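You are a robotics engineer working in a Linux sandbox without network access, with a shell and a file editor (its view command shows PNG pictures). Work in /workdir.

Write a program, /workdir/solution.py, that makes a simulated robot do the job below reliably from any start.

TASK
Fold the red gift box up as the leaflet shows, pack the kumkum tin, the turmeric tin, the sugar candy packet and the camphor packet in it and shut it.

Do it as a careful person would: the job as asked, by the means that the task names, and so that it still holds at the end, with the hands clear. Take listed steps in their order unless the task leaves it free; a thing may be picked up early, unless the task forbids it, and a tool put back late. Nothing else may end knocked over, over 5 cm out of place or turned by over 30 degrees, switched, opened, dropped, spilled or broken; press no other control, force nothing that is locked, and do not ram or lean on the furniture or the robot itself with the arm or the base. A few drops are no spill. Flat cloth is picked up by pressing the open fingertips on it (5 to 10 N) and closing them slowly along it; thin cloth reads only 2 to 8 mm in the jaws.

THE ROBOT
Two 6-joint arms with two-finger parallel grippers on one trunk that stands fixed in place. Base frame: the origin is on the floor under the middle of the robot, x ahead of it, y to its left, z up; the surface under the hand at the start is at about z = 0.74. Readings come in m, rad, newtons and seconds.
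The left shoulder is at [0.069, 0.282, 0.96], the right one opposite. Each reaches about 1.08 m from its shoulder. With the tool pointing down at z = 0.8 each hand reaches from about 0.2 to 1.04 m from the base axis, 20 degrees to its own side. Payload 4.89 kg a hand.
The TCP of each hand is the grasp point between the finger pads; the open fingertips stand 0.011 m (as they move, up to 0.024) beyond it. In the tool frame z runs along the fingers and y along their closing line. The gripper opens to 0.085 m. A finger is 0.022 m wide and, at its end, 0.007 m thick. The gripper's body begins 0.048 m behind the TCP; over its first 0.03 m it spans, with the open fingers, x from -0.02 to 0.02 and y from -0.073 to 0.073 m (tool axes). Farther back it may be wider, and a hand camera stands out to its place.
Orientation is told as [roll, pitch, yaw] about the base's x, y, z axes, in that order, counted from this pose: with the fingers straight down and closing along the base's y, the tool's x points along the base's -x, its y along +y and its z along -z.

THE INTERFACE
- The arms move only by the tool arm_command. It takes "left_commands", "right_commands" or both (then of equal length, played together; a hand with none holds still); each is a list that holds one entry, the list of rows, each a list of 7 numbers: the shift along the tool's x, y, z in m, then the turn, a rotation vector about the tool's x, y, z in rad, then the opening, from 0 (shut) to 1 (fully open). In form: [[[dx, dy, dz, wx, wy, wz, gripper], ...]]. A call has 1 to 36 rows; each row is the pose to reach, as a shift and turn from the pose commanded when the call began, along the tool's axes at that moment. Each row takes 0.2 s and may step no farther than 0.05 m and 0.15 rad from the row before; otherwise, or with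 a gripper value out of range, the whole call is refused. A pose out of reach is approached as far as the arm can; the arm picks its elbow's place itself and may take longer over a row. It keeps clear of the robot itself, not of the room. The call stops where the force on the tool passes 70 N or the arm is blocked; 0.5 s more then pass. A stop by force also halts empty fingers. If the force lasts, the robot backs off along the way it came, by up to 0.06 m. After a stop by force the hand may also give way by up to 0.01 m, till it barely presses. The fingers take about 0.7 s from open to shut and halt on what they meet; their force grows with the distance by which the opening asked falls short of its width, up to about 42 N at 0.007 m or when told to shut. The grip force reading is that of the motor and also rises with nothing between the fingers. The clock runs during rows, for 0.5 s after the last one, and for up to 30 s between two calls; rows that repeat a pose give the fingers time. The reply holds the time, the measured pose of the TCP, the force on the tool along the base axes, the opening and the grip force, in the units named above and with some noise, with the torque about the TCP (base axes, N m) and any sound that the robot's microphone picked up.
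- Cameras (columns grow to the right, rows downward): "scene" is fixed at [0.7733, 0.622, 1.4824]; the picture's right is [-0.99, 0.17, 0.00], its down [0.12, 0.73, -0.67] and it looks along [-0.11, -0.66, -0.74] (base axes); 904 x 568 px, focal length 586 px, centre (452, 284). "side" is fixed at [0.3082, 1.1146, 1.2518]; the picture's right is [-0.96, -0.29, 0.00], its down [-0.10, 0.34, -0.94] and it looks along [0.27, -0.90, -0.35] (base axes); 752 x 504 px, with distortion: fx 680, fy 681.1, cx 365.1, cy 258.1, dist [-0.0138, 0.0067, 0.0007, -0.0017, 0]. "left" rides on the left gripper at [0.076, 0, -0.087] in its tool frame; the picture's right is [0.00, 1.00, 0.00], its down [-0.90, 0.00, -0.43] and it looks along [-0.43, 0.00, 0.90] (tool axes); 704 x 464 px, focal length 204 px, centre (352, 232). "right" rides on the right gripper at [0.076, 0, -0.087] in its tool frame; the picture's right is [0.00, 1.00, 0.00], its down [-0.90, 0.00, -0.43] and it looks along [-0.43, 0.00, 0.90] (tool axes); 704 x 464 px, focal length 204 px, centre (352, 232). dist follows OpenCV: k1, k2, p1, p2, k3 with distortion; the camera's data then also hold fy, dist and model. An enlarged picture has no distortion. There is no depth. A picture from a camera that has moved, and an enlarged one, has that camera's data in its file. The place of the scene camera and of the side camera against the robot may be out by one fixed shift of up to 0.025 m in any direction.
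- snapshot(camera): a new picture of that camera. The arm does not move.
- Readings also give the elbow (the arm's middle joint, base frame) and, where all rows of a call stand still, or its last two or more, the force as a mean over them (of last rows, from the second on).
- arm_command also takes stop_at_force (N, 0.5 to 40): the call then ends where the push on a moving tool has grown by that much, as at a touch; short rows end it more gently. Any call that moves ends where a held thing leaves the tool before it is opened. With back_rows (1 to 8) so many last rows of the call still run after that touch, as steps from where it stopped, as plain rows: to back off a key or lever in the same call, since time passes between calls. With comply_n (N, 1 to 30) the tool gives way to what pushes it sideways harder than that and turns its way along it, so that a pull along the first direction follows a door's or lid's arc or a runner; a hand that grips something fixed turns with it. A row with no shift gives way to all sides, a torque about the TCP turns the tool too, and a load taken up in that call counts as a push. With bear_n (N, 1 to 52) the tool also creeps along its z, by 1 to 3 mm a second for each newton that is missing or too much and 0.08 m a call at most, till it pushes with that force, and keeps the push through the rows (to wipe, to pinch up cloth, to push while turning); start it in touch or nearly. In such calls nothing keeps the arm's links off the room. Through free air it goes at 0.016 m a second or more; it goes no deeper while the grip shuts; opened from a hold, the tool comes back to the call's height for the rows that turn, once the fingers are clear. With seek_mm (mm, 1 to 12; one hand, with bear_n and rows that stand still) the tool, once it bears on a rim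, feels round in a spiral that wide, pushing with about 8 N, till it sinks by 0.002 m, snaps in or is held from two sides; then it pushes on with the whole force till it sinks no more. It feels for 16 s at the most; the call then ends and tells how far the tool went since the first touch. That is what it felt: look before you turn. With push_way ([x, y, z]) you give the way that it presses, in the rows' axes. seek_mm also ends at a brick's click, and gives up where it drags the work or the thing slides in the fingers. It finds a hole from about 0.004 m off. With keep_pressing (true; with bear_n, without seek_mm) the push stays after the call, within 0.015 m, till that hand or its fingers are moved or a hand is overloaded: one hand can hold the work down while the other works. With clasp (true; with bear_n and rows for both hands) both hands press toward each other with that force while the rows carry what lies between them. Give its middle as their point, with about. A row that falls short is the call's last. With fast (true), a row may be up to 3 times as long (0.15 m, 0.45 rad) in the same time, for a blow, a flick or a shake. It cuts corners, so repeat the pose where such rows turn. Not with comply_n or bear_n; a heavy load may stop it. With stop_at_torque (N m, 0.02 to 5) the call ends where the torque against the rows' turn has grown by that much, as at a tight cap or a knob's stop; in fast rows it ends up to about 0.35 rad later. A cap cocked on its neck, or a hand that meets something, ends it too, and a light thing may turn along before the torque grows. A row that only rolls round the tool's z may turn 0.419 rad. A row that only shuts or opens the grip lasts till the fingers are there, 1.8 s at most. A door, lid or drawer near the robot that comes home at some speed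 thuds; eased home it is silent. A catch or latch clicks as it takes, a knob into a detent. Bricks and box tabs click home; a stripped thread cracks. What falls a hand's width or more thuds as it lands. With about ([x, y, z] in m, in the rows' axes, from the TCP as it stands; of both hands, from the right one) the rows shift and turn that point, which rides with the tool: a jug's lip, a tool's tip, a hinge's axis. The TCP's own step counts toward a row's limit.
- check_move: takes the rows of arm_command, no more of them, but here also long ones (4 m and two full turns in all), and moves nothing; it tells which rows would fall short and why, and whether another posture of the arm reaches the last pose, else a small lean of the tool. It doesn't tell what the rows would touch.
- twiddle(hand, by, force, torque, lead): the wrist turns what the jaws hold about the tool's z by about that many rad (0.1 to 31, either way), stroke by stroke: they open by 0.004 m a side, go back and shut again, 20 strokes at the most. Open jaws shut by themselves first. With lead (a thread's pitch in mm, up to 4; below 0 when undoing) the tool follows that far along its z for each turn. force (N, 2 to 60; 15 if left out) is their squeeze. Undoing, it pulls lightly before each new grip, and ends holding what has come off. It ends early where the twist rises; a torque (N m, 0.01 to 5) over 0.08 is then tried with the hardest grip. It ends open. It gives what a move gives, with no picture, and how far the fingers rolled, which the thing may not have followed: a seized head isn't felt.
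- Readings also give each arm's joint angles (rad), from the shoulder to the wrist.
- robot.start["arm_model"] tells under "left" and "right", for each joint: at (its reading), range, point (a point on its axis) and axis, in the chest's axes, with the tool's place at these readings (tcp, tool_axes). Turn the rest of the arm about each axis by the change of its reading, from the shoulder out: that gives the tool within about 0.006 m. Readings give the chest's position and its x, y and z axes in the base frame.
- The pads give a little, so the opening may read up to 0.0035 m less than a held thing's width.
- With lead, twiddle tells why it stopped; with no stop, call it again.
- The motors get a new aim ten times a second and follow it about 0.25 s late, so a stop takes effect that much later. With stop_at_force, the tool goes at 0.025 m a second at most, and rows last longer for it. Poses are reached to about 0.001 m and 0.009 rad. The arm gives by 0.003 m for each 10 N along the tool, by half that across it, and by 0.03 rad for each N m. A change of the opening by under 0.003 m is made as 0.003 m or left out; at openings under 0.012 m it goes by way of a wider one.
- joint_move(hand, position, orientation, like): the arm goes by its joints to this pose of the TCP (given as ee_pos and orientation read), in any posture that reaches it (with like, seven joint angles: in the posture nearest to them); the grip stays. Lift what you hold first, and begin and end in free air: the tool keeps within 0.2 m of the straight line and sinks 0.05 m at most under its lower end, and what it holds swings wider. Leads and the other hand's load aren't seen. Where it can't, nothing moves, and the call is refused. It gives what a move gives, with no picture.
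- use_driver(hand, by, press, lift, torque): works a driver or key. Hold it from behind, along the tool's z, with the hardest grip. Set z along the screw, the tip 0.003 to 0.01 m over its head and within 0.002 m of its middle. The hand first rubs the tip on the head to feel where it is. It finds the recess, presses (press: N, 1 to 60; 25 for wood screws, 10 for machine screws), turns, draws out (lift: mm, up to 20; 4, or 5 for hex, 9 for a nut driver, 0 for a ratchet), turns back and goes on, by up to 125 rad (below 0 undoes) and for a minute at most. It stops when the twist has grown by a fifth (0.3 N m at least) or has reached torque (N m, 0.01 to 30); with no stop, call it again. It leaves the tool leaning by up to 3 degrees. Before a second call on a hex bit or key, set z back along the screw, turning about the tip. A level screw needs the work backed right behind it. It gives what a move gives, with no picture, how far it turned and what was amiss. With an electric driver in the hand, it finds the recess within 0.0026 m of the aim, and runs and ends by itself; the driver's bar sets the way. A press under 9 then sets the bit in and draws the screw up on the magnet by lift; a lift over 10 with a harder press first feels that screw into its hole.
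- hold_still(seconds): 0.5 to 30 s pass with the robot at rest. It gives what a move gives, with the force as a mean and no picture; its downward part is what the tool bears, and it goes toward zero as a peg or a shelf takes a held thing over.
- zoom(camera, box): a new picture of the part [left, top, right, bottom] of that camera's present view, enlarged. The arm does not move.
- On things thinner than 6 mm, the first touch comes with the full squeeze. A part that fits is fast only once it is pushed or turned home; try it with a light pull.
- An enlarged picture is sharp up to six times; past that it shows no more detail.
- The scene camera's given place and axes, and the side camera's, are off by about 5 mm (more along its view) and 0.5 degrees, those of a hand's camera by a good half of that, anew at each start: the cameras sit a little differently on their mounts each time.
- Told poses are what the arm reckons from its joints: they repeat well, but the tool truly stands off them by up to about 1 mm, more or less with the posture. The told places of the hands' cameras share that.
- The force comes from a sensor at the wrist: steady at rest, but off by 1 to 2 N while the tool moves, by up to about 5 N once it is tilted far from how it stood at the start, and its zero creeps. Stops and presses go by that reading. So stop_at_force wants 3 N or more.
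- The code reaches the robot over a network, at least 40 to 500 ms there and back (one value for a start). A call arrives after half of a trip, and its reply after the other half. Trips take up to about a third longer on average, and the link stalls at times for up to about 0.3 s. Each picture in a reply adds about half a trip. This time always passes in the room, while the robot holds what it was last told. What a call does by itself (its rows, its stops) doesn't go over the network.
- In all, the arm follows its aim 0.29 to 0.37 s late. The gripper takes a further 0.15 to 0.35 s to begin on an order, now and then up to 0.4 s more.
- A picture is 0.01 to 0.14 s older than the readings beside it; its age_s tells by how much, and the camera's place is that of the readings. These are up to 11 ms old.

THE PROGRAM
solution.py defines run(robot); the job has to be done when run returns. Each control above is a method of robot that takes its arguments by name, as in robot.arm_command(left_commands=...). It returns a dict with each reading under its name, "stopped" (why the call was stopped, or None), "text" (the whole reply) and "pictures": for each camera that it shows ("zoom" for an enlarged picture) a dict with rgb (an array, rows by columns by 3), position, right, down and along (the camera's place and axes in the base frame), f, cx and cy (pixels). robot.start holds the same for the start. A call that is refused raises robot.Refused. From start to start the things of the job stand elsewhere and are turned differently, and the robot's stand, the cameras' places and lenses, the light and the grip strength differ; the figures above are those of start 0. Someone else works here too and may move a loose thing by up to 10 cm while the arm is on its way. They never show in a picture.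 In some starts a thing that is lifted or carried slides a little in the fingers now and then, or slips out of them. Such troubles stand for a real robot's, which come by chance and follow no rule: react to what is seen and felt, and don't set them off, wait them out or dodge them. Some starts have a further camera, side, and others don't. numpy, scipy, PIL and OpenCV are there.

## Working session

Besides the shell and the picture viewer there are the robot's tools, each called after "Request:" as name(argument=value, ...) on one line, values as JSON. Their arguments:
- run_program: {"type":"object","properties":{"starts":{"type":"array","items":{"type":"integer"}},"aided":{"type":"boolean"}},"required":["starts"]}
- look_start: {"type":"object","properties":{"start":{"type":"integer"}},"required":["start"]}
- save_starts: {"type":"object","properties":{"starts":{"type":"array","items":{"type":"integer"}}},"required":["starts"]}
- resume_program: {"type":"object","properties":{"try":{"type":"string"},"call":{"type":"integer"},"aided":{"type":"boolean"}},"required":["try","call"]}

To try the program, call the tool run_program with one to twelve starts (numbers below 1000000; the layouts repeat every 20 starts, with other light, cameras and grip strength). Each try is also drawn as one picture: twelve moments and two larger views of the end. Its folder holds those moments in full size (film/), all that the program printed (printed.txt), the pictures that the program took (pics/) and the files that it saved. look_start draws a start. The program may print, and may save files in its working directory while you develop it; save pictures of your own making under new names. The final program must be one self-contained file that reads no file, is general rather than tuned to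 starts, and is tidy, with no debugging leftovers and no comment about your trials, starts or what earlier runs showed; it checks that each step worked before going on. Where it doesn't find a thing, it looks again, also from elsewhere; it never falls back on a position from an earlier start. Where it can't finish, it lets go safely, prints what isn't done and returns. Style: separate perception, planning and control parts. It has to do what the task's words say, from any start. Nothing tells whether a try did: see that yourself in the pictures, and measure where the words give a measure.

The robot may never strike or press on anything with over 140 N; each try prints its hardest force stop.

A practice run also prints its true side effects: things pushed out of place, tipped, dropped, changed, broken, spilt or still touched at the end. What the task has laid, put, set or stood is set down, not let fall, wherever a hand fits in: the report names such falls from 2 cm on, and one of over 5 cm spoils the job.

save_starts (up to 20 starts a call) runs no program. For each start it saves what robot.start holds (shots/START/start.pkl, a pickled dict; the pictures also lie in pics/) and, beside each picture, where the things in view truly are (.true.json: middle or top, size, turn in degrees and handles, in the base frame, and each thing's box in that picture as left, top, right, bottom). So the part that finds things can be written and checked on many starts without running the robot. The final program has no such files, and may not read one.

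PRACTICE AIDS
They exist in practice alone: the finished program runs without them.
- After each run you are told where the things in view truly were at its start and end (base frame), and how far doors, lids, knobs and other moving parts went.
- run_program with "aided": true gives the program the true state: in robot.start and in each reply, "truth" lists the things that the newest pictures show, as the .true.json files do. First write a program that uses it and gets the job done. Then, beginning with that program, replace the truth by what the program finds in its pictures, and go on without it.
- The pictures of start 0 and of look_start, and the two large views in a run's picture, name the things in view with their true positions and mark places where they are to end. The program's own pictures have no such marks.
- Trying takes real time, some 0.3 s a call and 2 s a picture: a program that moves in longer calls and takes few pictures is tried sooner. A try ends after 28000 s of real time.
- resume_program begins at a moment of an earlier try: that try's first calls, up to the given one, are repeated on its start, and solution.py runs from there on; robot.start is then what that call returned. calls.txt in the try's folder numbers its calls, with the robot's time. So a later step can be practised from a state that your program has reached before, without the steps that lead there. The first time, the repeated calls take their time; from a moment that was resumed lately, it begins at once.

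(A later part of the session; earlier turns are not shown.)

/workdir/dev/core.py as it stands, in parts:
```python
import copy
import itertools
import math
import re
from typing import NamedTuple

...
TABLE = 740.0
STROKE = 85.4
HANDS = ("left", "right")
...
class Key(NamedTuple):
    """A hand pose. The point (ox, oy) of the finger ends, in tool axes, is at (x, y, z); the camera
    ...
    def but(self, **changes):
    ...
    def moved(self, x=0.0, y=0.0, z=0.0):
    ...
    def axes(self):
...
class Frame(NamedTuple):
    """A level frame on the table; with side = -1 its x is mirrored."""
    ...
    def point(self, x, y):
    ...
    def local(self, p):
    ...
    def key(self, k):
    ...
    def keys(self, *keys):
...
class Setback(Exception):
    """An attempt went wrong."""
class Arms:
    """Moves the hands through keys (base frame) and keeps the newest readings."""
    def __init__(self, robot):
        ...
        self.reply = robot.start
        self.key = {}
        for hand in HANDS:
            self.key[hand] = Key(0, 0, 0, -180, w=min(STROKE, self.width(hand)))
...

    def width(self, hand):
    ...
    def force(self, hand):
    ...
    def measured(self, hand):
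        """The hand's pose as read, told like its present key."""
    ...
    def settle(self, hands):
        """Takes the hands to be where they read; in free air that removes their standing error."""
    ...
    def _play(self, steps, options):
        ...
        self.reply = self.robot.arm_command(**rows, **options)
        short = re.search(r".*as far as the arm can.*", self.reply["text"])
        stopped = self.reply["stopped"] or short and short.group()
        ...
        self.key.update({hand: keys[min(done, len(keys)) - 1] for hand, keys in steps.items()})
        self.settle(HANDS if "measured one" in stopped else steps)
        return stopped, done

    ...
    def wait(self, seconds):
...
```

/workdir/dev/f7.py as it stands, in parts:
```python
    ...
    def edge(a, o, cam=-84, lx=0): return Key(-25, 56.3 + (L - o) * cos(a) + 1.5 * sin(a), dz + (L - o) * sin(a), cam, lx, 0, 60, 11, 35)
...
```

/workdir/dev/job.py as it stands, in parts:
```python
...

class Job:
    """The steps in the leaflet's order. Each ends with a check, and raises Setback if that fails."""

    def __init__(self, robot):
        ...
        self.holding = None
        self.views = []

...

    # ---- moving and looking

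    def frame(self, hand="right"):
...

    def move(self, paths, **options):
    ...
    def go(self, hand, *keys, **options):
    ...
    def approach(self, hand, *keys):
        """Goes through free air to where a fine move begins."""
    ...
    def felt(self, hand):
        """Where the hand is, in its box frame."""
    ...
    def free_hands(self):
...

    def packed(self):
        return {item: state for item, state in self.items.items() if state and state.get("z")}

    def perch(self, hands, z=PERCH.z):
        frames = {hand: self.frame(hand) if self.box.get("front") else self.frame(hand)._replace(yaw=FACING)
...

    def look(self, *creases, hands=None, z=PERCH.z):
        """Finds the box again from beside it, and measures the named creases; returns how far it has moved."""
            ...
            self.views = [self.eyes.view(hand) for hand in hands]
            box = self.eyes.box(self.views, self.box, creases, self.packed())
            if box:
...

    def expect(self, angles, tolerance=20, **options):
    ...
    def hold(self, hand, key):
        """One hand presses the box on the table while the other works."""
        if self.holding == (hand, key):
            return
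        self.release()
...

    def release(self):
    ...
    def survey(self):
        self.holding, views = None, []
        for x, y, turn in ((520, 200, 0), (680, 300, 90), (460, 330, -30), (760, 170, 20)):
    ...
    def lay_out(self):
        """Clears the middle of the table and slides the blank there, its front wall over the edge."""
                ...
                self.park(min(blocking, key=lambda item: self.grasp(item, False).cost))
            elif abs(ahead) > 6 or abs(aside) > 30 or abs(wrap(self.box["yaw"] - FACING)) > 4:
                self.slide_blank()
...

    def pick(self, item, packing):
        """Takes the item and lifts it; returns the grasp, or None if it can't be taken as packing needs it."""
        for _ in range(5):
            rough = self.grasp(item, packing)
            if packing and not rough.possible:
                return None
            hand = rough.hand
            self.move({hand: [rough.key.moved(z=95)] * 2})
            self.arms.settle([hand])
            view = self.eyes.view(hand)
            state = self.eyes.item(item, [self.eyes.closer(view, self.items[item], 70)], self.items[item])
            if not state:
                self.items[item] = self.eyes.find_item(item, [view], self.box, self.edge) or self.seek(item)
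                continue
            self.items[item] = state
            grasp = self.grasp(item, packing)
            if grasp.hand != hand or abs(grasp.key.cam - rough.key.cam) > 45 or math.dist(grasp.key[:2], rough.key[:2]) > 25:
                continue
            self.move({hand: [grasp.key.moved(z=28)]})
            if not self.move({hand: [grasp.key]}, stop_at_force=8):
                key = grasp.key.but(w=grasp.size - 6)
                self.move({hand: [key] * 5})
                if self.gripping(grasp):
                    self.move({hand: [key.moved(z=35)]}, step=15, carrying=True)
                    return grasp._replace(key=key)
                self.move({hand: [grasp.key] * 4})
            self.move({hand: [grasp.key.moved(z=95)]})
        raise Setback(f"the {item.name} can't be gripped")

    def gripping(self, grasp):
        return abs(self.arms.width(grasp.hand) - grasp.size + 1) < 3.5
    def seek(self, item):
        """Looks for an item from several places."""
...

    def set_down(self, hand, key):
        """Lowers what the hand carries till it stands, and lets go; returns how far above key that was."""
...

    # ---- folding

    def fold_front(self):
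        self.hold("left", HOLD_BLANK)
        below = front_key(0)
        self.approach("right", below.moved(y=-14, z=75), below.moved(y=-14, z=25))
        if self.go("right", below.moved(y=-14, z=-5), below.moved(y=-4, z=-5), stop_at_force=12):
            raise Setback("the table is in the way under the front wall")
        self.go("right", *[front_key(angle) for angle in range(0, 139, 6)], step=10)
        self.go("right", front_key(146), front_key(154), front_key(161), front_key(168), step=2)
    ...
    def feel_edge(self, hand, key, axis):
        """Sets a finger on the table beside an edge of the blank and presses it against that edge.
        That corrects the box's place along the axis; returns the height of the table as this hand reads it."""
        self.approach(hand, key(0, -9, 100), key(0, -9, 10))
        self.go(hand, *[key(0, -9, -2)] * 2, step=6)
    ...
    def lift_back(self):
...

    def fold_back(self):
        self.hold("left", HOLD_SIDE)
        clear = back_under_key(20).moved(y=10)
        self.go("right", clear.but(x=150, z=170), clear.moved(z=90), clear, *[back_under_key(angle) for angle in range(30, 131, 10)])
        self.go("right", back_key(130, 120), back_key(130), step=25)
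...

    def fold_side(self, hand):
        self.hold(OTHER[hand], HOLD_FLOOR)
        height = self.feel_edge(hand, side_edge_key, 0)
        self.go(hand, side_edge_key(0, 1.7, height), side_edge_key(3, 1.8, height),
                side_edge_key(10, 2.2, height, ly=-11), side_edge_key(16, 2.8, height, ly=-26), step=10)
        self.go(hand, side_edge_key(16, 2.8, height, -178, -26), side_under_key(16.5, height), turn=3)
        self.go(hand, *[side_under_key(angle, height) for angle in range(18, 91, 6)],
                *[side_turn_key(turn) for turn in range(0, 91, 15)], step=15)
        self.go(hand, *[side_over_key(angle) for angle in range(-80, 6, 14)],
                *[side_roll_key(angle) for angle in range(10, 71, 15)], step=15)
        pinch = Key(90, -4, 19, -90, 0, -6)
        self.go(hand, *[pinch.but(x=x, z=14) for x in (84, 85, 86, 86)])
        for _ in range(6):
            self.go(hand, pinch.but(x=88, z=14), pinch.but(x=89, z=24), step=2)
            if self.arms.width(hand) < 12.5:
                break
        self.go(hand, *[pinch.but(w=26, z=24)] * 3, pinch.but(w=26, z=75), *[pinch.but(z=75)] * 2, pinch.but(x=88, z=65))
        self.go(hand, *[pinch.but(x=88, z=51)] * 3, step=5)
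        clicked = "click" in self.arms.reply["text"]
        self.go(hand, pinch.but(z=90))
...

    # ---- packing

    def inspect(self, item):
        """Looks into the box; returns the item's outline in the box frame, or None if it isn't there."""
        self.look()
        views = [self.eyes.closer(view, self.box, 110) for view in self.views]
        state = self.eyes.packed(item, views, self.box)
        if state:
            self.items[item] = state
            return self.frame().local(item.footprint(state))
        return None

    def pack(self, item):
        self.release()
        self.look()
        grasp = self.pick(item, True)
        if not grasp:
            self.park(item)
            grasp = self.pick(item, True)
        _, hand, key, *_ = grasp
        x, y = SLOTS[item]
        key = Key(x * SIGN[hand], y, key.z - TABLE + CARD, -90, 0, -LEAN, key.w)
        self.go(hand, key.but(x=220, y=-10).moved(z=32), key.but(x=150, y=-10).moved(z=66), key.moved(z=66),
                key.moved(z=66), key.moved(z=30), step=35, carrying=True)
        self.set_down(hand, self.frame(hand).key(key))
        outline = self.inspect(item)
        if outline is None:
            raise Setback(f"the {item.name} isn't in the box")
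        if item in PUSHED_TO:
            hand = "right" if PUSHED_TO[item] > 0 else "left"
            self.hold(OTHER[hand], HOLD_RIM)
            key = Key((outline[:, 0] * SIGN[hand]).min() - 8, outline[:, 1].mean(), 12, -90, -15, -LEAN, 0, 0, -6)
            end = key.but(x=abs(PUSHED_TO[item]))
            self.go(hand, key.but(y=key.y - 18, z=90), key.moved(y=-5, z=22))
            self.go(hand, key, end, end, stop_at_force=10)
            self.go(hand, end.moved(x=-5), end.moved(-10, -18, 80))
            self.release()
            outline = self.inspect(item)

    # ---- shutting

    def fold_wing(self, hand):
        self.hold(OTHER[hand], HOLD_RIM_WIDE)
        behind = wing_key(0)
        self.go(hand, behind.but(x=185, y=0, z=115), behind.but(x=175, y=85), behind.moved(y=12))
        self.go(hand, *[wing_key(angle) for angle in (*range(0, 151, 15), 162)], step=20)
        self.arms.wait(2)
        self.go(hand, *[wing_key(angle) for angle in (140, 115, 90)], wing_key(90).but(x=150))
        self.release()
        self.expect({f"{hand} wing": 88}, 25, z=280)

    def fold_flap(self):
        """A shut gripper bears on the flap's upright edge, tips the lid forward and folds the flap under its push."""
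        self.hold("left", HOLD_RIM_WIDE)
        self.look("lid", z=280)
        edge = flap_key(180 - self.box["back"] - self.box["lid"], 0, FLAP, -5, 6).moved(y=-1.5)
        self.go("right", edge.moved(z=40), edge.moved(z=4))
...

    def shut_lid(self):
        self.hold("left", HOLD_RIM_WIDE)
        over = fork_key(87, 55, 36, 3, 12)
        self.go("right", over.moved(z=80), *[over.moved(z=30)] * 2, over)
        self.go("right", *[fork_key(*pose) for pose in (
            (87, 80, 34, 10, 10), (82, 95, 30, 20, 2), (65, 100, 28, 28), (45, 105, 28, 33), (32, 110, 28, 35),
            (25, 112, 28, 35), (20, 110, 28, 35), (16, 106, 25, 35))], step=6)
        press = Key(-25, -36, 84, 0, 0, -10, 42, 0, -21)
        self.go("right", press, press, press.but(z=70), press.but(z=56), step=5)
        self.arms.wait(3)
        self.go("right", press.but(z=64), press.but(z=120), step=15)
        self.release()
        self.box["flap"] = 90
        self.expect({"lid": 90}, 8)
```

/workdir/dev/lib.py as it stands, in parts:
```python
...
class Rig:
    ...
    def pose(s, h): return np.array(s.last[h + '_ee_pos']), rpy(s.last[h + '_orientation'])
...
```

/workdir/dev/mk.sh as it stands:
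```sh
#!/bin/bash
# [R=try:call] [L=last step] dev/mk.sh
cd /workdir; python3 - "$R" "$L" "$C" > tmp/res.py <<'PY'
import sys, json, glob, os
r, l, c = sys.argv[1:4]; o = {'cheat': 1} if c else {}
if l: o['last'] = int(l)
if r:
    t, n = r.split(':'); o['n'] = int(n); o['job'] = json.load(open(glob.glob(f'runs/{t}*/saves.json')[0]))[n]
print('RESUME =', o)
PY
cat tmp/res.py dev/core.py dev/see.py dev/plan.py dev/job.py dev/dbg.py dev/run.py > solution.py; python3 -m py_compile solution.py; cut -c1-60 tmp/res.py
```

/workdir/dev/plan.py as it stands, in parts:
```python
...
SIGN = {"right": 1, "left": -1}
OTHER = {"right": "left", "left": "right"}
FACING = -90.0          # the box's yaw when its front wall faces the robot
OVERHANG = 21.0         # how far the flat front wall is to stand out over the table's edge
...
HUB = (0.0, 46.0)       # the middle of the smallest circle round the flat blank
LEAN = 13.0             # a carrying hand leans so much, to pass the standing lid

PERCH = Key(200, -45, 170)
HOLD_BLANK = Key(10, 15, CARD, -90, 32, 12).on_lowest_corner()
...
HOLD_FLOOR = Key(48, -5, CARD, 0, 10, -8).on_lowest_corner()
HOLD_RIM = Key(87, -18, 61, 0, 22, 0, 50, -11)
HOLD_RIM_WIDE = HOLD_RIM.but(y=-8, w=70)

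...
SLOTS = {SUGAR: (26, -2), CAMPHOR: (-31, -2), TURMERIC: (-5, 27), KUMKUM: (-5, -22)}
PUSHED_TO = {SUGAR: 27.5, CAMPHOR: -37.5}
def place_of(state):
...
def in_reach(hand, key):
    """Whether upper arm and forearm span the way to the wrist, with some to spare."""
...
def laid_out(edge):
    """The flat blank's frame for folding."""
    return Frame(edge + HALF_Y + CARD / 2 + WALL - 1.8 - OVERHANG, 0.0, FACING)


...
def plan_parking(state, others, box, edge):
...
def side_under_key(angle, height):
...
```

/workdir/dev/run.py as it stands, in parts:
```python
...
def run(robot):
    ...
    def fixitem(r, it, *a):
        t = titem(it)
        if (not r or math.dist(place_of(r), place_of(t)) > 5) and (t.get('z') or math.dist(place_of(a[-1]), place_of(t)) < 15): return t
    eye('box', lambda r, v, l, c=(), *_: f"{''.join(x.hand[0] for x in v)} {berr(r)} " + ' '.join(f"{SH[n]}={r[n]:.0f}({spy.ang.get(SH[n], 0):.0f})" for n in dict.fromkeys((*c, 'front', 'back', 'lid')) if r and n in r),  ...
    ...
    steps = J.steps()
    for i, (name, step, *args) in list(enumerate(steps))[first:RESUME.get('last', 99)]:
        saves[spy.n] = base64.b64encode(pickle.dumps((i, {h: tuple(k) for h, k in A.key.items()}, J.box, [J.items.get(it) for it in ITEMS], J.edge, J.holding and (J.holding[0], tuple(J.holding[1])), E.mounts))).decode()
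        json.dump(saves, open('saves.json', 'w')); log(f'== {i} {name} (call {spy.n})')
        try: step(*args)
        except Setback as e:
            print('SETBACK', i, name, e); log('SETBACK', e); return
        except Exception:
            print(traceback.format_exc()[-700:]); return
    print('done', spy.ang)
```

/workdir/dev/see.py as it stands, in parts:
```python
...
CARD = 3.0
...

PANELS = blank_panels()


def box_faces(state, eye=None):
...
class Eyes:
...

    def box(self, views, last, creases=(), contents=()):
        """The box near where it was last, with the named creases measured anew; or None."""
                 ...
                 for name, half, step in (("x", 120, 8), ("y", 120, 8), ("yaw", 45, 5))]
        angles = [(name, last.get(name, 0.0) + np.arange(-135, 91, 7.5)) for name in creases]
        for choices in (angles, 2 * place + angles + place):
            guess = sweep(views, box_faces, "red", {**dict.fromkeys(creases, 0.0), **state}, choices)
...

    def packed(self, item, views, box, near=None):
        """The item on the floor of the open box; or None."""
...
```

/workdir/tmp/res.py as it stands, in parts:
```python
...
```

```bash
cd /workdir; python3 - <<'E'
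import re
def sub(f, a, b, n=1):
    s = open(f).read(); assert s.count(a) >= 1, (f, a); open(f, 'w').write(s.replace(a, b) if n == 0 else s.replace(a, b, n))
sub('dev/core.py', "        self.key = {}\n", "        self.clicks = 0\n        self.key = {}\n")
sub('dev/core.py', """        short = re.search(""", """        self.clicks += "".join(re.findall(r"heard:.*", self.reply["text"])).count("click")
        short = re.search(""")
sub('dev/core.py', """        self.settle(HANDS if "measured one" in stopped else steps)
""", """        self.settle([hand for hand in HANDS
                     if hand in steps or "measured one" in stopped or np.linalg.norm(self.force(hand)) < 5])
""")
sub('dev/plan.py', '''    """The flat blank's frame for folding."""
    return Frame(edge + HALF_Y + CARD / 2 + WALL - 1.8 - OVERHANG, 0.0, FACING)
''', '''    """The flat blank's frame for folding: so far to the right that the right hand reaches its far edge."""
    frames = [Frame(edge + HALF_Y + WALL - OVERHANG, y, FACING) for y in range(0, -151, -10)]
    return next((frame for frame in frames if in_reach("right", frame.key(back_edge_key(0, -9, 70)))), frames[-1])
''')
sub('dev/plan.py', "HOLD_RIM = Key(87, -18, 61, 0, 22, 0, 50, -11)\nHOLD_RIM_WIDE = HOLD_RIM.but(y=-8, w=70)", "HOLD_RIM = Key(87, -18, 61, 0, 34, 0, 50, -11)\nHOLD_RIM_WIDE = HOLD_RIM.but(y=-8, lx=22, w=70)")
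sub('dev/job.py', "key(0, -9, 100), key(0, -9, 10))", "key(0, -9, 70), key(0, -9, 10))")
sub('dev/job.py', "abs(aside) > 30", "abs(aside) > 12")
s = open('dev/job.py').read()
a = s.index("        pinch = Key(90, -4, 19"); b = s.index("    # ---- packing")
s = s[:a] + '''        self.lock_side(hand)
        self.box.update({f"{hand} top": 90, f"{hand} inner": 90})
        self.expect({f"{hand} outer": 90})

    def lock_side(self, hand):
        """Pinches the inner wall home, lets go while bearing down so that the tabs find their slots, and presses them in."""
        clicks, pinch = self.arms.clicks, Key(89, -4, 14, -90, 0, -6)
        for attempt in range(3):
            if attempt:
                self.go(hand, *[pinch.but(x=84, z=75, w=36)] * 3, pinch.but(x=84, w=36), step=20)
            self.go(hand, *[pinch.but(x=x) for x in (84, 85, 86, 86)])
            for _ in range(6):
                self.go(hand, pinch, pinch.but(z=24), step=2)
                if self.arms.width(hand) < 12.5:
                    break
            self.go(hand, *[pinch.but(z=12)] * 3, *[pinch.but(z=12, w=26)] * 4, pinch.but(z=75, w=26),
                    *[pinch.but(z=75)] * 2, pinch.but(x=88, z=65))
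            self.go(hand, *[pinch.but(x=88, z=51)] * 3, step=5)
            self.go(hand, pinch.but(z=90))
            if self.arms.clicks >= clicks + 2:
                return
        raise Setback("the tabs didn't click")

''' + s[b:]
s = s.replace("outline[:, 1].mean(), 12, -90, -15, -LEAN, 0, 0, -6)", "outline[:, 1].mean(), 15, -90, -9, -LEAN, 0, 0, -7)")
s = s.replace("key.moved(y=-5, z=22))", "key.moved(y=-5, z=20))")
open('dev/job.py', 'w').write(s)
sub('dev/see.py', '''        angles = [(name, last.get(name, 0.0) + np.arange(-135, 91, 7.5)) for name in creases]
''', '''        angles = [(name, np.minimum(last.get(name, 0.0) + np.arange(-135, 91, 7.5), 90 if name in STOPPED else 180))
                  for name in creases]
''')
sub('dev/see.py', "PANELS = blank_panels()\n", "PANELS = blank_panels()\nSTOPPED = (\"lid\", \"left outer\", \"right outer\")      # creases that can't pass a right angle\n")
E
cat tmp/t8.py; python3 tmp/t8.py 2>&1 | cut -c1-200
```

```text
import sys,time,glob; sys.path.insert(0,'/workdir/tmp')
from col import truth
for f in ('core','see','plan'): exec(open(f'/workdir/dev/{f}.py').read())
edges=[425,375,425,475,375,475,475,375,475,375,475,375,525,375,475,475,425,375,375,425]
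print('chk',[in_reach('left',Key(x,7,740+z,-185)) for x,z in ((887.5,24),(875,24),(865,24))])
for n in range(20):
    T=truth(n); t=T['red gift box']; b={'x':t['centre'][0]*1000,'y':t['centre'][1]*1000,'yaw':t['yaw']}; o=f'{n} d={wrap(-90-b["yaw"]):.0f}'; t0=time.time()
    st={it:{'x':T[it.name]['centre'][0]*1000,'y':T[it.name]['centre'][1]*1000,'yaw':T[it.name]['yaw']} for it in ITEMS}
    for it in ITEMS:
        ob=np.vstack([i.footprint(s) for i,s in st.items() if i is not it]); g=plan_grasp(it,st[it],ob,True); g2=plan_grasp(it,st[it],ob,False)
        o+=f" {it.name[:1]}({st[it]['x']-edges[n]:.0f},{st[it]['y']:.0f}){'' if g.possible else '!'}{'' if g2.possible else '?'}"
    for k in range(4):
        p=plan_stroke(b,edges[n])
        if not p:
            o+=' drag'; c=turning_place(edges[n])-turn2(b['yaw'])@HUB; b.update(x=c[0],y=c[1]); continue
        be,pa=p; tr=pa['left'][-1].cam-be['left'].cam; c=(np.array(pa['left'][-1][:2])+pa['right'][-1][:2])/2; b={'x':c[0],'y':c[1],'yaw':b['yaw']+tr}
        o+=f" turn {tr:.0f}"
        if abs(wrap(b['yaw']+90))<1 and abs(b['x']-edges[n]-90)<3: break
    print(o,'%.1fs'%(time.time()-t0))
chk [False, False, True]
0 d=123 s(69,-334) c(116,-210) k(124,358) t(349,337) turn 39 turn 84 0.0s
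1 d=-61 s(314,-398) c(136,-415) k(89,101) t(174,193) turn -61 0.0s
2 d=17 s(157,-348) c(230,-213) k(81,320) t(384,155) turn 17 0.0s
3 d=21 s(88,-407) c(279,-226) k(237,276) t(443,48) turn 21 0.0s
4 d=60 s(32,-306) c(153,-343) k(66,202) t(262,310) drag turn 60 0.0s
5 d=83 s(73,-395) c(155,-441) k(233,222) t(81,198) turn 83 0.0s
6 d=-24 s(84,-338) c(231,-316) k(166,237) t(242,255) turn -24 0.0s
7 d=45 s(148,-383) c(249,-425) k(361,232) t(283,360) turn 45 0.0s
8 d=15 s(284,-269) c(328,-172) k(354,307) t(175,378) turn 15 0.0s
9 d=148 s(86,-217) c(368,-274) k(152,471) t(404,201) turn 64 turn 84 0.0s
10 d=62 s(238,-246) c(109,-184) k(274,295) t(164,334) turn 62 0.0s
11 d=135 s(245,-304) c(154,-323) k(92,316) t(176,373) turn 51 turn 84 0.0s
12 d=-154 s(354,-391) c(128,-370) k(436,236) t(158,284) turn -70 turn -84 0.0s
13 d=71 s(347,-313) c(363,-204) k(100,274) t(197,322) turn 71 0.0s
14 d=-110 s(72,-241) c(313,-197) k(186,290) t(302,315) turn -26 turn -84 0.0s
15 d=-36 s(221,-355) c(68,-177) k(84,298) t(306,327) turn -36 0.0s
16 d=102 s(312,-401) c(169,-453) k(262,105) t(174,275) turn 18 turn 84 0.0s
17 d=-1 s(378,-463) c(397,-252) k(139,182) t(282,99) turn -1 0.0s
18 d=-14 s(214,-440) c(131,-415) k(82,240) t(229,233) turn -14 0.0s
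19 d=-8 s(104,-378) c(295,-213) k(69,258) t(368,180) turn -8 0.0s
```

```bash
cd /workdir; cp dev/job.py old/job_047.py; python3 - <<'E'
s = open('dev/job.py').read()
def sub(a, b):
    global s
    assert s.count(a) == 1, (s.count(a), a); s = s.replace(a, b)
def between(a, b, new):
    global s
    i = s.index(a); j = s.index(b, i) if b else len(s); s = s[:i] + new + s[j:]

between("class Job:", "    # ---- moving and looking", '''class Step(NamedTuple):
    name: str
    action: Callable
    creases: tuple = ()


class Job:
    """The steps in the leaflet's order. Each ends with a check, raises Setback if that fails, and can be begun anew."""

    def __init__(self, robot):
        self.arms, self.eyes = Arms(robot), Eyes(robot)
        self.box, self.items, self.edge = None, {}, None
        self.holding = None     # the hand that holds the box down, and its key
        self.load = None        # the item that is being carried, and its grasp
        self.views = []

    def steps(self):
        return [
            Step("find the things", self.survey),
            Step("lay the blank out", self.lay_out),
            Step("fold the front wall", self.fold_front, ("front",)),
            Step("fold the back wall", self.fold_back, ("back", "lid")),
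            Step("move the box off the edge", self.push_away),
            *[Step(f"fold the {hand} ears", partial(self.fold_ears, hand), (f"{hand} front ear", f"{hand} back ear"))
              for hand in ("right", "left")],
            *[Step(f"fold and lock the {hand} side", partial(self.fold_side, hand), (f"{hand} outer",)) for hand in HANDS],
            *[Step(f"pack the {item.name}", partial(self.pack, item)) for item in SLOTS],
            *[Step(f"fold the {hand} wing", partial(self.fold_wing, hand), (f"{hand} wing",)) for hand in HANDS],
            Step("fold the flap", self.fold_flap, ("lid", "flap")),
            Step("shut the lid", self.shut_lid, ("lid", "flap"))]

    def attempt(self, step):
        """Tries a step up to four times; returns what went wrong the last time, or None if it worked."""
        trouble = None
        for _ in range(4):
            try:
                if trouble:
                    self.retreat()
                    if self.box:
                        self.look(*step.creases)
                step.action()
                return None
            except (Setback, self.arms.robot.Refused, ValueError) as error:
                trouble = f"{error}."
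                print(f"Trying to {step.name}: {trouble}")
        return trouble

    def retreat(self):
        """Puts down what is carried and draws the hands back from the box, the holding one last."""
        if self.load and self.gripping(self.load[1]):
            self.put_aside()
        self.load = None
        for hand in self.free_hands():
            key = self.arms.key[hand]
            if self.arms.width(hand) > key.w + 3:
                key = key.but(w=min(STROKE, self.arms.width(hand) + 12))
            back = key.moved(*-45 * key.axes()[:, 2])
            self.arms.move({hand: [key] * 4 + [back, back.but(z=max(back.z, TABLE + 240))]}, step=25)
            if self.box:
                self.arms.move({hand: self.frame(hand).keys(PERCH.but(z=240))})
        self.release()

''')
between("    def packed(self):", "    def perch(", "")
sub("self.eyes.box(self.views, self.box, creases, self.packed())", "self.eyes.box(self.views, self.box, creases)")
sub("""        if self.holding == (hand, key):
""", """        if self.holding == (hand, key) and self.arms.force(hand)[2] > 9:
""")
sub("        self.holding, views = None, []", "        views = []")
between("    def pick(self", "    def gripping(", '''    def pick(self, item, packing):
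        """Takes the item and lifts it; returns the grasp, or None if it can't be taken as packing needs it."""
        for _ in range(7):
            rough = self.grasp(item, packing)
            if packing and not rough.possible:
                return None
            hand = rough.hand
            self.move({hand: [rough.key.moved(z=95)] * 2})
            self.arms.settle([hand])
            view = self.eyes.view(hand)
            state = self.eyes.item(item, [self.eyes.closer(view, self.items[item], 70)], self.items[item])
            if not state:
                self.items[item] = self.eyes.find_item(item, [view], self.box, self.edge) or self.seek(item)
                continue
            self.items[item] = state
            grasp = self.grasp(item, packing)
            if grasp.hand != hand or abs(grasp.key.cam - rough.key.cam) > 45 or math.dist(grasp.key[:2], rough.key[:2]) > 25:
                continue
            self.move({hand: [grasp.key.moved(z=28)]})
            if not self.move({hand: [grasp.key]}, stop_at_force=8):
                key = grasp.key.but(w=grasp.size - 6)
                self.move({hand: [key] * 5})
                if self.gripping(grasp) and not self.arms.move({hand: [key.moved(z=30)] * 3}, step=15, carrying=True):
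                    self.load = (item, grasp._replace(key=key))
                    return self.load[1]
            opened = self.arms.key[hand].but(w=grasp.key.w)
            self.move({hand: [opened] * 4 + [grasp.key.moved(z=95)]})
        raise Setback(f"the {item.name} can't be gripped")

''')
between("    def set_down(", "    # ---- folding", '''    def set_down(self, hand, key, leeway=20):
        """Lowers what the hand carries till it stands, and lets go, unless it meets something too far above key."""
        self.move({hand: [key.moved(z=-1.5)]}, stop_at_force=5, carrying=True)
        if not self.gripping(self.load[1]):
            raise Setback(f"the {self.load[0].name} slipped")
        if self.arms.measured(hand).z > key.z + leeway:
            raise Setback(f"the {self.load[0].name} met something")
        key = self.arms.key[hand].but(w=self.arms.width(hand) + 3.6)
        self.move({hand: [key] * 5})
        self.load = None
        self.move({hand: [key.moved(*np.tan(np.radians([key.lx, key.ly])) * 85, 85)]}, step=25)

    def put_aside(self):
        item, (_, hand, key, *_) = self.load
        x, y = plan_parking(self.items[item], [state for other, state in self.items.items() if other is not item],
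                            self.box, self.edge)
        key, here = key.but(x=x, y=y), self.arms.key[hand]
        height = key.z + (OVER_WALL if self.box.get("front") else 30)
        self.move({hand: [here.but(z=height), key.but(z=height), key.moved(z=20)]}, step=35, carrying=True)
        self.items[item] = {"x": x, "y": y, "yaw": self.items[item]["yaw"]}
        self.set_down(hand, key)

    def park(self, item):
        self.pick(item, False)
        self.put_aside()

''')
sub('''    def fold_front(self):
        self.hold("left", HOLD_BLANK)
''', '''    def fold_front(self):
        if self.box.get("front", 0) < 20:
            self.lay_out()
        self.hold("left", HOLD_BLANK)
''')
sub('''stop_at_force=12):
''', '''stop_at_force=12):
            self.edge -= 8
''')
sub('''    def fold_back(self):
''', '''    def fold_back(self):
        if self.box.get("back", 0) < 20:
            self.lift_back()
''')
between("    def fold_side(self", "        self.go(hand, *[side_under_key(angle, height) for", '''    def fold_side(self, hand):
        self.hold(OTHER[hand], HOLD_FLOOR)
        standing = self.box.get(f"{hand} outer", 0) > 75
        if not standing:
            self.roll_side(hand)
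        self.lock_side(hand, standing)
        self.box.update({f"{hand} top": 90, f"{hand} inner": 90})
        self.expect({f"{hand} outer": 90})

    def roll_side(self, hand):
        if self.box.get(f"{hand} outer", 0) > 20:
            height, below = 1.5, side_under_key(16.5, 1.5)
            self.approach(hand, below.moved(x=20, z=90), below.moved(x=20), below)
        else:
            height = self.feel_edge(hand, side_edge_key, 0)
            self.go(hand, side_edge_key(0, 1.7, height), side_edge_key(3, 1.8, height),
                    side_edge_key(10, 2.2, height, ly=-11), side_edge_key(16, 2.8, height, ly=-26), step=10)
            self.go(hand, side_edge_key(16, 2.8, height, -178, -26), side_under_key(16.5, height), turn=3)
''')
sub('''        self.lock_side(hand)
        self.box.update({f"{hand} top": 90, f"{hand} inner": 90})
        self.expect({f"{hand} outer": 90})

    def lock_side(self, hand):''', '''
    def lock_side(self, hand, from_above):''')
sub('''        for attempt in range(3):
            if attempt:
''', '''        for _ in range(2):
            if from_above:
''')
sub('''                return
        raise Setback("the tabs didn't click")''', '''                return
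            from_above = True
        raise Setback("the tabs didn't click")''')
between("    def pack(self", "    # ---- shutting", '''    def pack(self, item):
        self.release()
        outline = self.inspect(item)
        if outline is None:
            self.put_in(item)
            outline = self.inspect(item)
        for _ in range(3):
            if outline is None:
                raise Setback(f"the {item.name} isn't in the box")
            if item not in PUSHED_TO or (outline[:, 0] / PUSHED_TO[item]).min() > 0.88:
                return
            self.push_aside(outline, PUSHED_TO[item])
            outline = self.inspect(item)

    def put_in(self, item):
        grasp = self.pick(item, True)
        if not grasp:
            self.park(item)
            grasp = self.pick(item, True)
        if not grasp:
            raise Setback(f"there is no room to grip the {item.name}")
        _, hand, key, *_ = grasp
        x, y = SLOTS[item]
        key = Key(x * SIGN[hand], y, key.z - TABLE + CARD, -90, 0, -LEAN, key.w)
        over = key.moved(z=OVER_WALL - CARD)
        self.go(hand, key.but(x=230, y=-10).moved(z=27), over.but(x=160, y=-10), over, over, step=35, carrying=True)
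        self.arms.settle([hand])
        self.set_down(hand, self.frame(hand).key(key), 9)

    def push_aside(self, outline, goal):
        """A fingertip pushes a packet toward the side wall till its inner face is at x = goal."""
        hand = "right" if goal > 0 else "left"
        self.hold(OTHER[hand], HOLD_RIM)
        key = Key((outline[:, 0] * SIGN[hand]).min() - 7, outline[:, 1].mean(), 15, -90, -9, -LEAN, 0, 0, -7)
        self.approach(hand, key.but(y=key.y - 18, z=90), key.moved(y=-5, z=20))
        self.go(hand, key, *[key.but(x=abs(goal))] * 2, stop_at_force=10)
        key = key.but(x=self.felt(hand)[0] - 4)
        self.go(hand, key, key.moved(-5, -18, 80))
        self.release()

''')
sub('''    def fold_flap(self):
        """A shut gripper bears on the flap's upright edge, tips the lid forward and folds the flap under its push."""
''', '''    def fold_flap(self):
        """A shut gripper bears on the flap's upright edge, tips the lid forward and folds the flap under its push."""
        if self.box.get("flap", 0) > 30:
            return
''')
between("    def shut_lid(", None, '''    def shut_lid(self):
        self.hold("left", HOLD_RIM_WIDE)
        rise = min(87, 180 - self.box["back"] - self.box["lid"])
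        if rise > 25:
            over = fork_key(rise, 55, 36, 3, 12)
            self.approach("right", over.but(z=255), over.moved(z=30))
            self.go("right", over, *[fork_key(min(rise, pose[0]), *pose[1:]) for pose in (
                (87, 80, 34, 10, 10), (82, 95, 30, 20, 2), (65, 100, 28, 28), (45, 105, 28, 33), (32, 110, 28, 35),
                (25, 112, 28, 35), (20, 110, 28, 35), (16, 106, 25, 35))], step=6)
        press = Key(-25, -36, 84, 0, 0, -10, 42, 0, -21)
        if rise <= 25:
            self.approach("right", press.but(z=130))
        self.go("right", press, press, press.but(z=70), press.but(z=56), step=5)
        self.arms.wait(3)
        self.go("right", press.but(z=64), press.but(z=120), step=15)
        self.release()
        self.expect({"lid": 90, "flap": 90}, 10)


def run(robot):
    job = Job(robot)
    steps = job.steps()
    for index, step in enumerate(steps):
        trouble = job.attempt(step)
        if trouble:
            with contextlib.suppress(Setback, robot.Refused):
                job.retreat()
            print("Not done:", "; ".join(step.name for step in steps[index:]) + ".")
            return
    print("The box is folded, packed and shut.")
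''')
open('dev/job.py', 'w').write(s)

def fsub(f, a, b):
    t = open(f).read(); assert t.count(a) == 1, (f, a); open(f, 'w').write(t.replace(a, b))
fsub('dev/core.py', "import copy\n", "import contextlib\nimport copy\n")
fsub('dev/core.py', "from typing import NamedTuple", "from functools import partial\nfrom typing import Callable, NamedTuple")
fsub('dev/see.py', "creases=(), contents=()", "creases=()")
fsub('dev/see.py', "def packed(self, item, views, box, near=None)", "def packed(self, item, views, box)")
fsub('dev/plan.py', "LEAN = 13.0 ", "OVER_WALL = 72.0        # how high an item is carried to pass the walls\nLEAN = 13.0 ")
fsub('dev/run.py', "for i, (name, step, *args) in list(enumerate(steps))[first:RESUME.get('last', 99)]:", "for i, step in list(enumerate(steps))[first:RESUME.get('last', 99)]:\n        name = step.name")
fsub('dev/run.py', """        try: step(*args)
        except Setback as e:
            print('SETBACK', i, name, e); log('SETBACK', e); return
""", """        def action(step=step):
            try: step.action()
            except Exception as e: log('SETBACK', e if isinstance(e, Setback) else traceback.format_exc()); raise
        try:
            if J.attempt(step._replace(action=action)): print('FAILED', i, name); return
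""")
fsub('dev/run.py', "print('done', spy.ang)", "print('DONE', {k: v for k, v in spy.ang.items() if abs(v - 90) > 2.5}, [(n[:3], [round(c) for c in spy.box().local(np.array(t['centre'][:2]) * 1000)], round(t['centre'][2] * 1000 - 740), t['tilt']) for n in [i.name for i in ITEMS] if aided for t in [spy.truth[n]]])")
fsub('dev/run.py', "if (not r or math.dist(place_of(r), place_of(t)) > 5) and (t.get('z') or math.dist(place_of(a[-1]), place_of(t)) < 15): return t", "if (not r or math.dist(place_of(r), place_of(t)) > 5) and (t.get('z') or math.dist(place_of(a[-1]), place_of(t)) < 15) and not spy.truth[it.name]['tilt']: return t")
E
sed -i 's/^edges=.*/edges=[425,325,425,475,327,475,475,375,475,375,475,325,525,325,475,475,425,325,375,425]; print([(e,laid_out(e).y) for e in (325,375,425,475,525)])/' tmp/t8.py; python3 tmp/t8.py | cut -c1-120 | grep -E '^\[|drag|!|\?'; grep -n "carrying" dev/core.py; dev/mk.sh
```

```text
[(325, 0), (375, 0), (425, 0), (475, 0), (525, -110)]
172:    def move(self, paths, step=45.0, turn=8.3, carrying=False, **options):
183:                if not second_tries or not self._harmless(stopped, paths, carrying):
191:    def _harmless(self, stopped, moving, carrying):
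195:            return not carrying
RESUME = {}
```

```bash
cd /workdir; python3 - <<'E'
s = open('dev/job.py').read()
def sub(a, b):
    global s
    assert s.count(a) == 1, (s.count(a), a); s = s.replace(a, b)
def between(a, b, new):
    global s
    i = s.index(a); j = s.index(b, i) if b else len(s); s = s[:i] + new + s[j:]
between("    def inspect(self", "    def put_in(self", '''    def inspect(self, item):
        """Looks into the box, and measures the item if it is seen there."""
        self.look()
        state = self.eyes.packed(item, [self.eyes.closer(view, self.box, 110) for view in self.views], self.box)
        self.items[item] = state or self.items[item]

    def pack(self, item):
        self.release()
        if item in self.lost:
            self.inspect(item)
        if not self.items[item].get("z"):
            self.look()
            self.put_in(item)
            self.inspect(item)
        for _ in range(3 if item in PUSHED_TO else 0):
            outline = self.frame().local(item.footprint(self.items[item]))
            if (outline[:, 0] / PUSHED_TO[item]).min() > 0.88:
                break
            self.push_aside(item, outline)
            self.inspect(item)

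    def note_packed(self, item, x, y):
        x, y = self.frame().point(x, y)
        self.items[item] = {"x": x, "y": y, "z": CARD, "yaw": self.box["yaw"] + 90}

''')
sub('''self.frame(hand).key(key), 9)
''', '''self.frame(hand).key(key), 9)
        self.note_packed(item, x, y)
''')
sub('''    def push_aside(self, outline, goal):
        """A fingertip pushes a packet toward the side wall till its inner face is at x = goal."""
        hand = "right" if goal > 0 else "left"
''', '''    def push_aside(self, item, outline):
        """A fingertip pushes a packet toward its side wall, out of the tins' way."""
        hand = "right" if PUSHED_TO[item] > 0 else "left"
''')
sub("key.but(x=abs(goal))", "key.but(x=abs(PUSHED_TO[item]))")
sub('''        key = key.but(x=self.felt(hand)[0] - 4)
''', '''        key = key.but(x=self.felt(hand)[0] - 4)
        self.note_packed(item, SIGN[hand] * (key.x + 4 + item.width / 2), key.y)
''')
sub('''            self.put_aside()
        self.load = None
''', '''            self.put_aside()
        elif self.load:
            self.lost.add(self.load[0])
        self.load = None
''')
sub("        self.views = []\n", "        self.lost = set()       # items that have slipped out of the fingers\n        self.views = []\n")
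sub("[key.moved(z=30)] * 3", "[key.moved(z=35)] * 3"); sub('get("front") else 30)', 'get("front") else 35)'); sub("y=-10).moved(z=27)", "y=-10).moved(z=32)")
open('dev/job.py', 'w').write(s)
E
dev/mk.sh
```

```text
RESUME = {}
```

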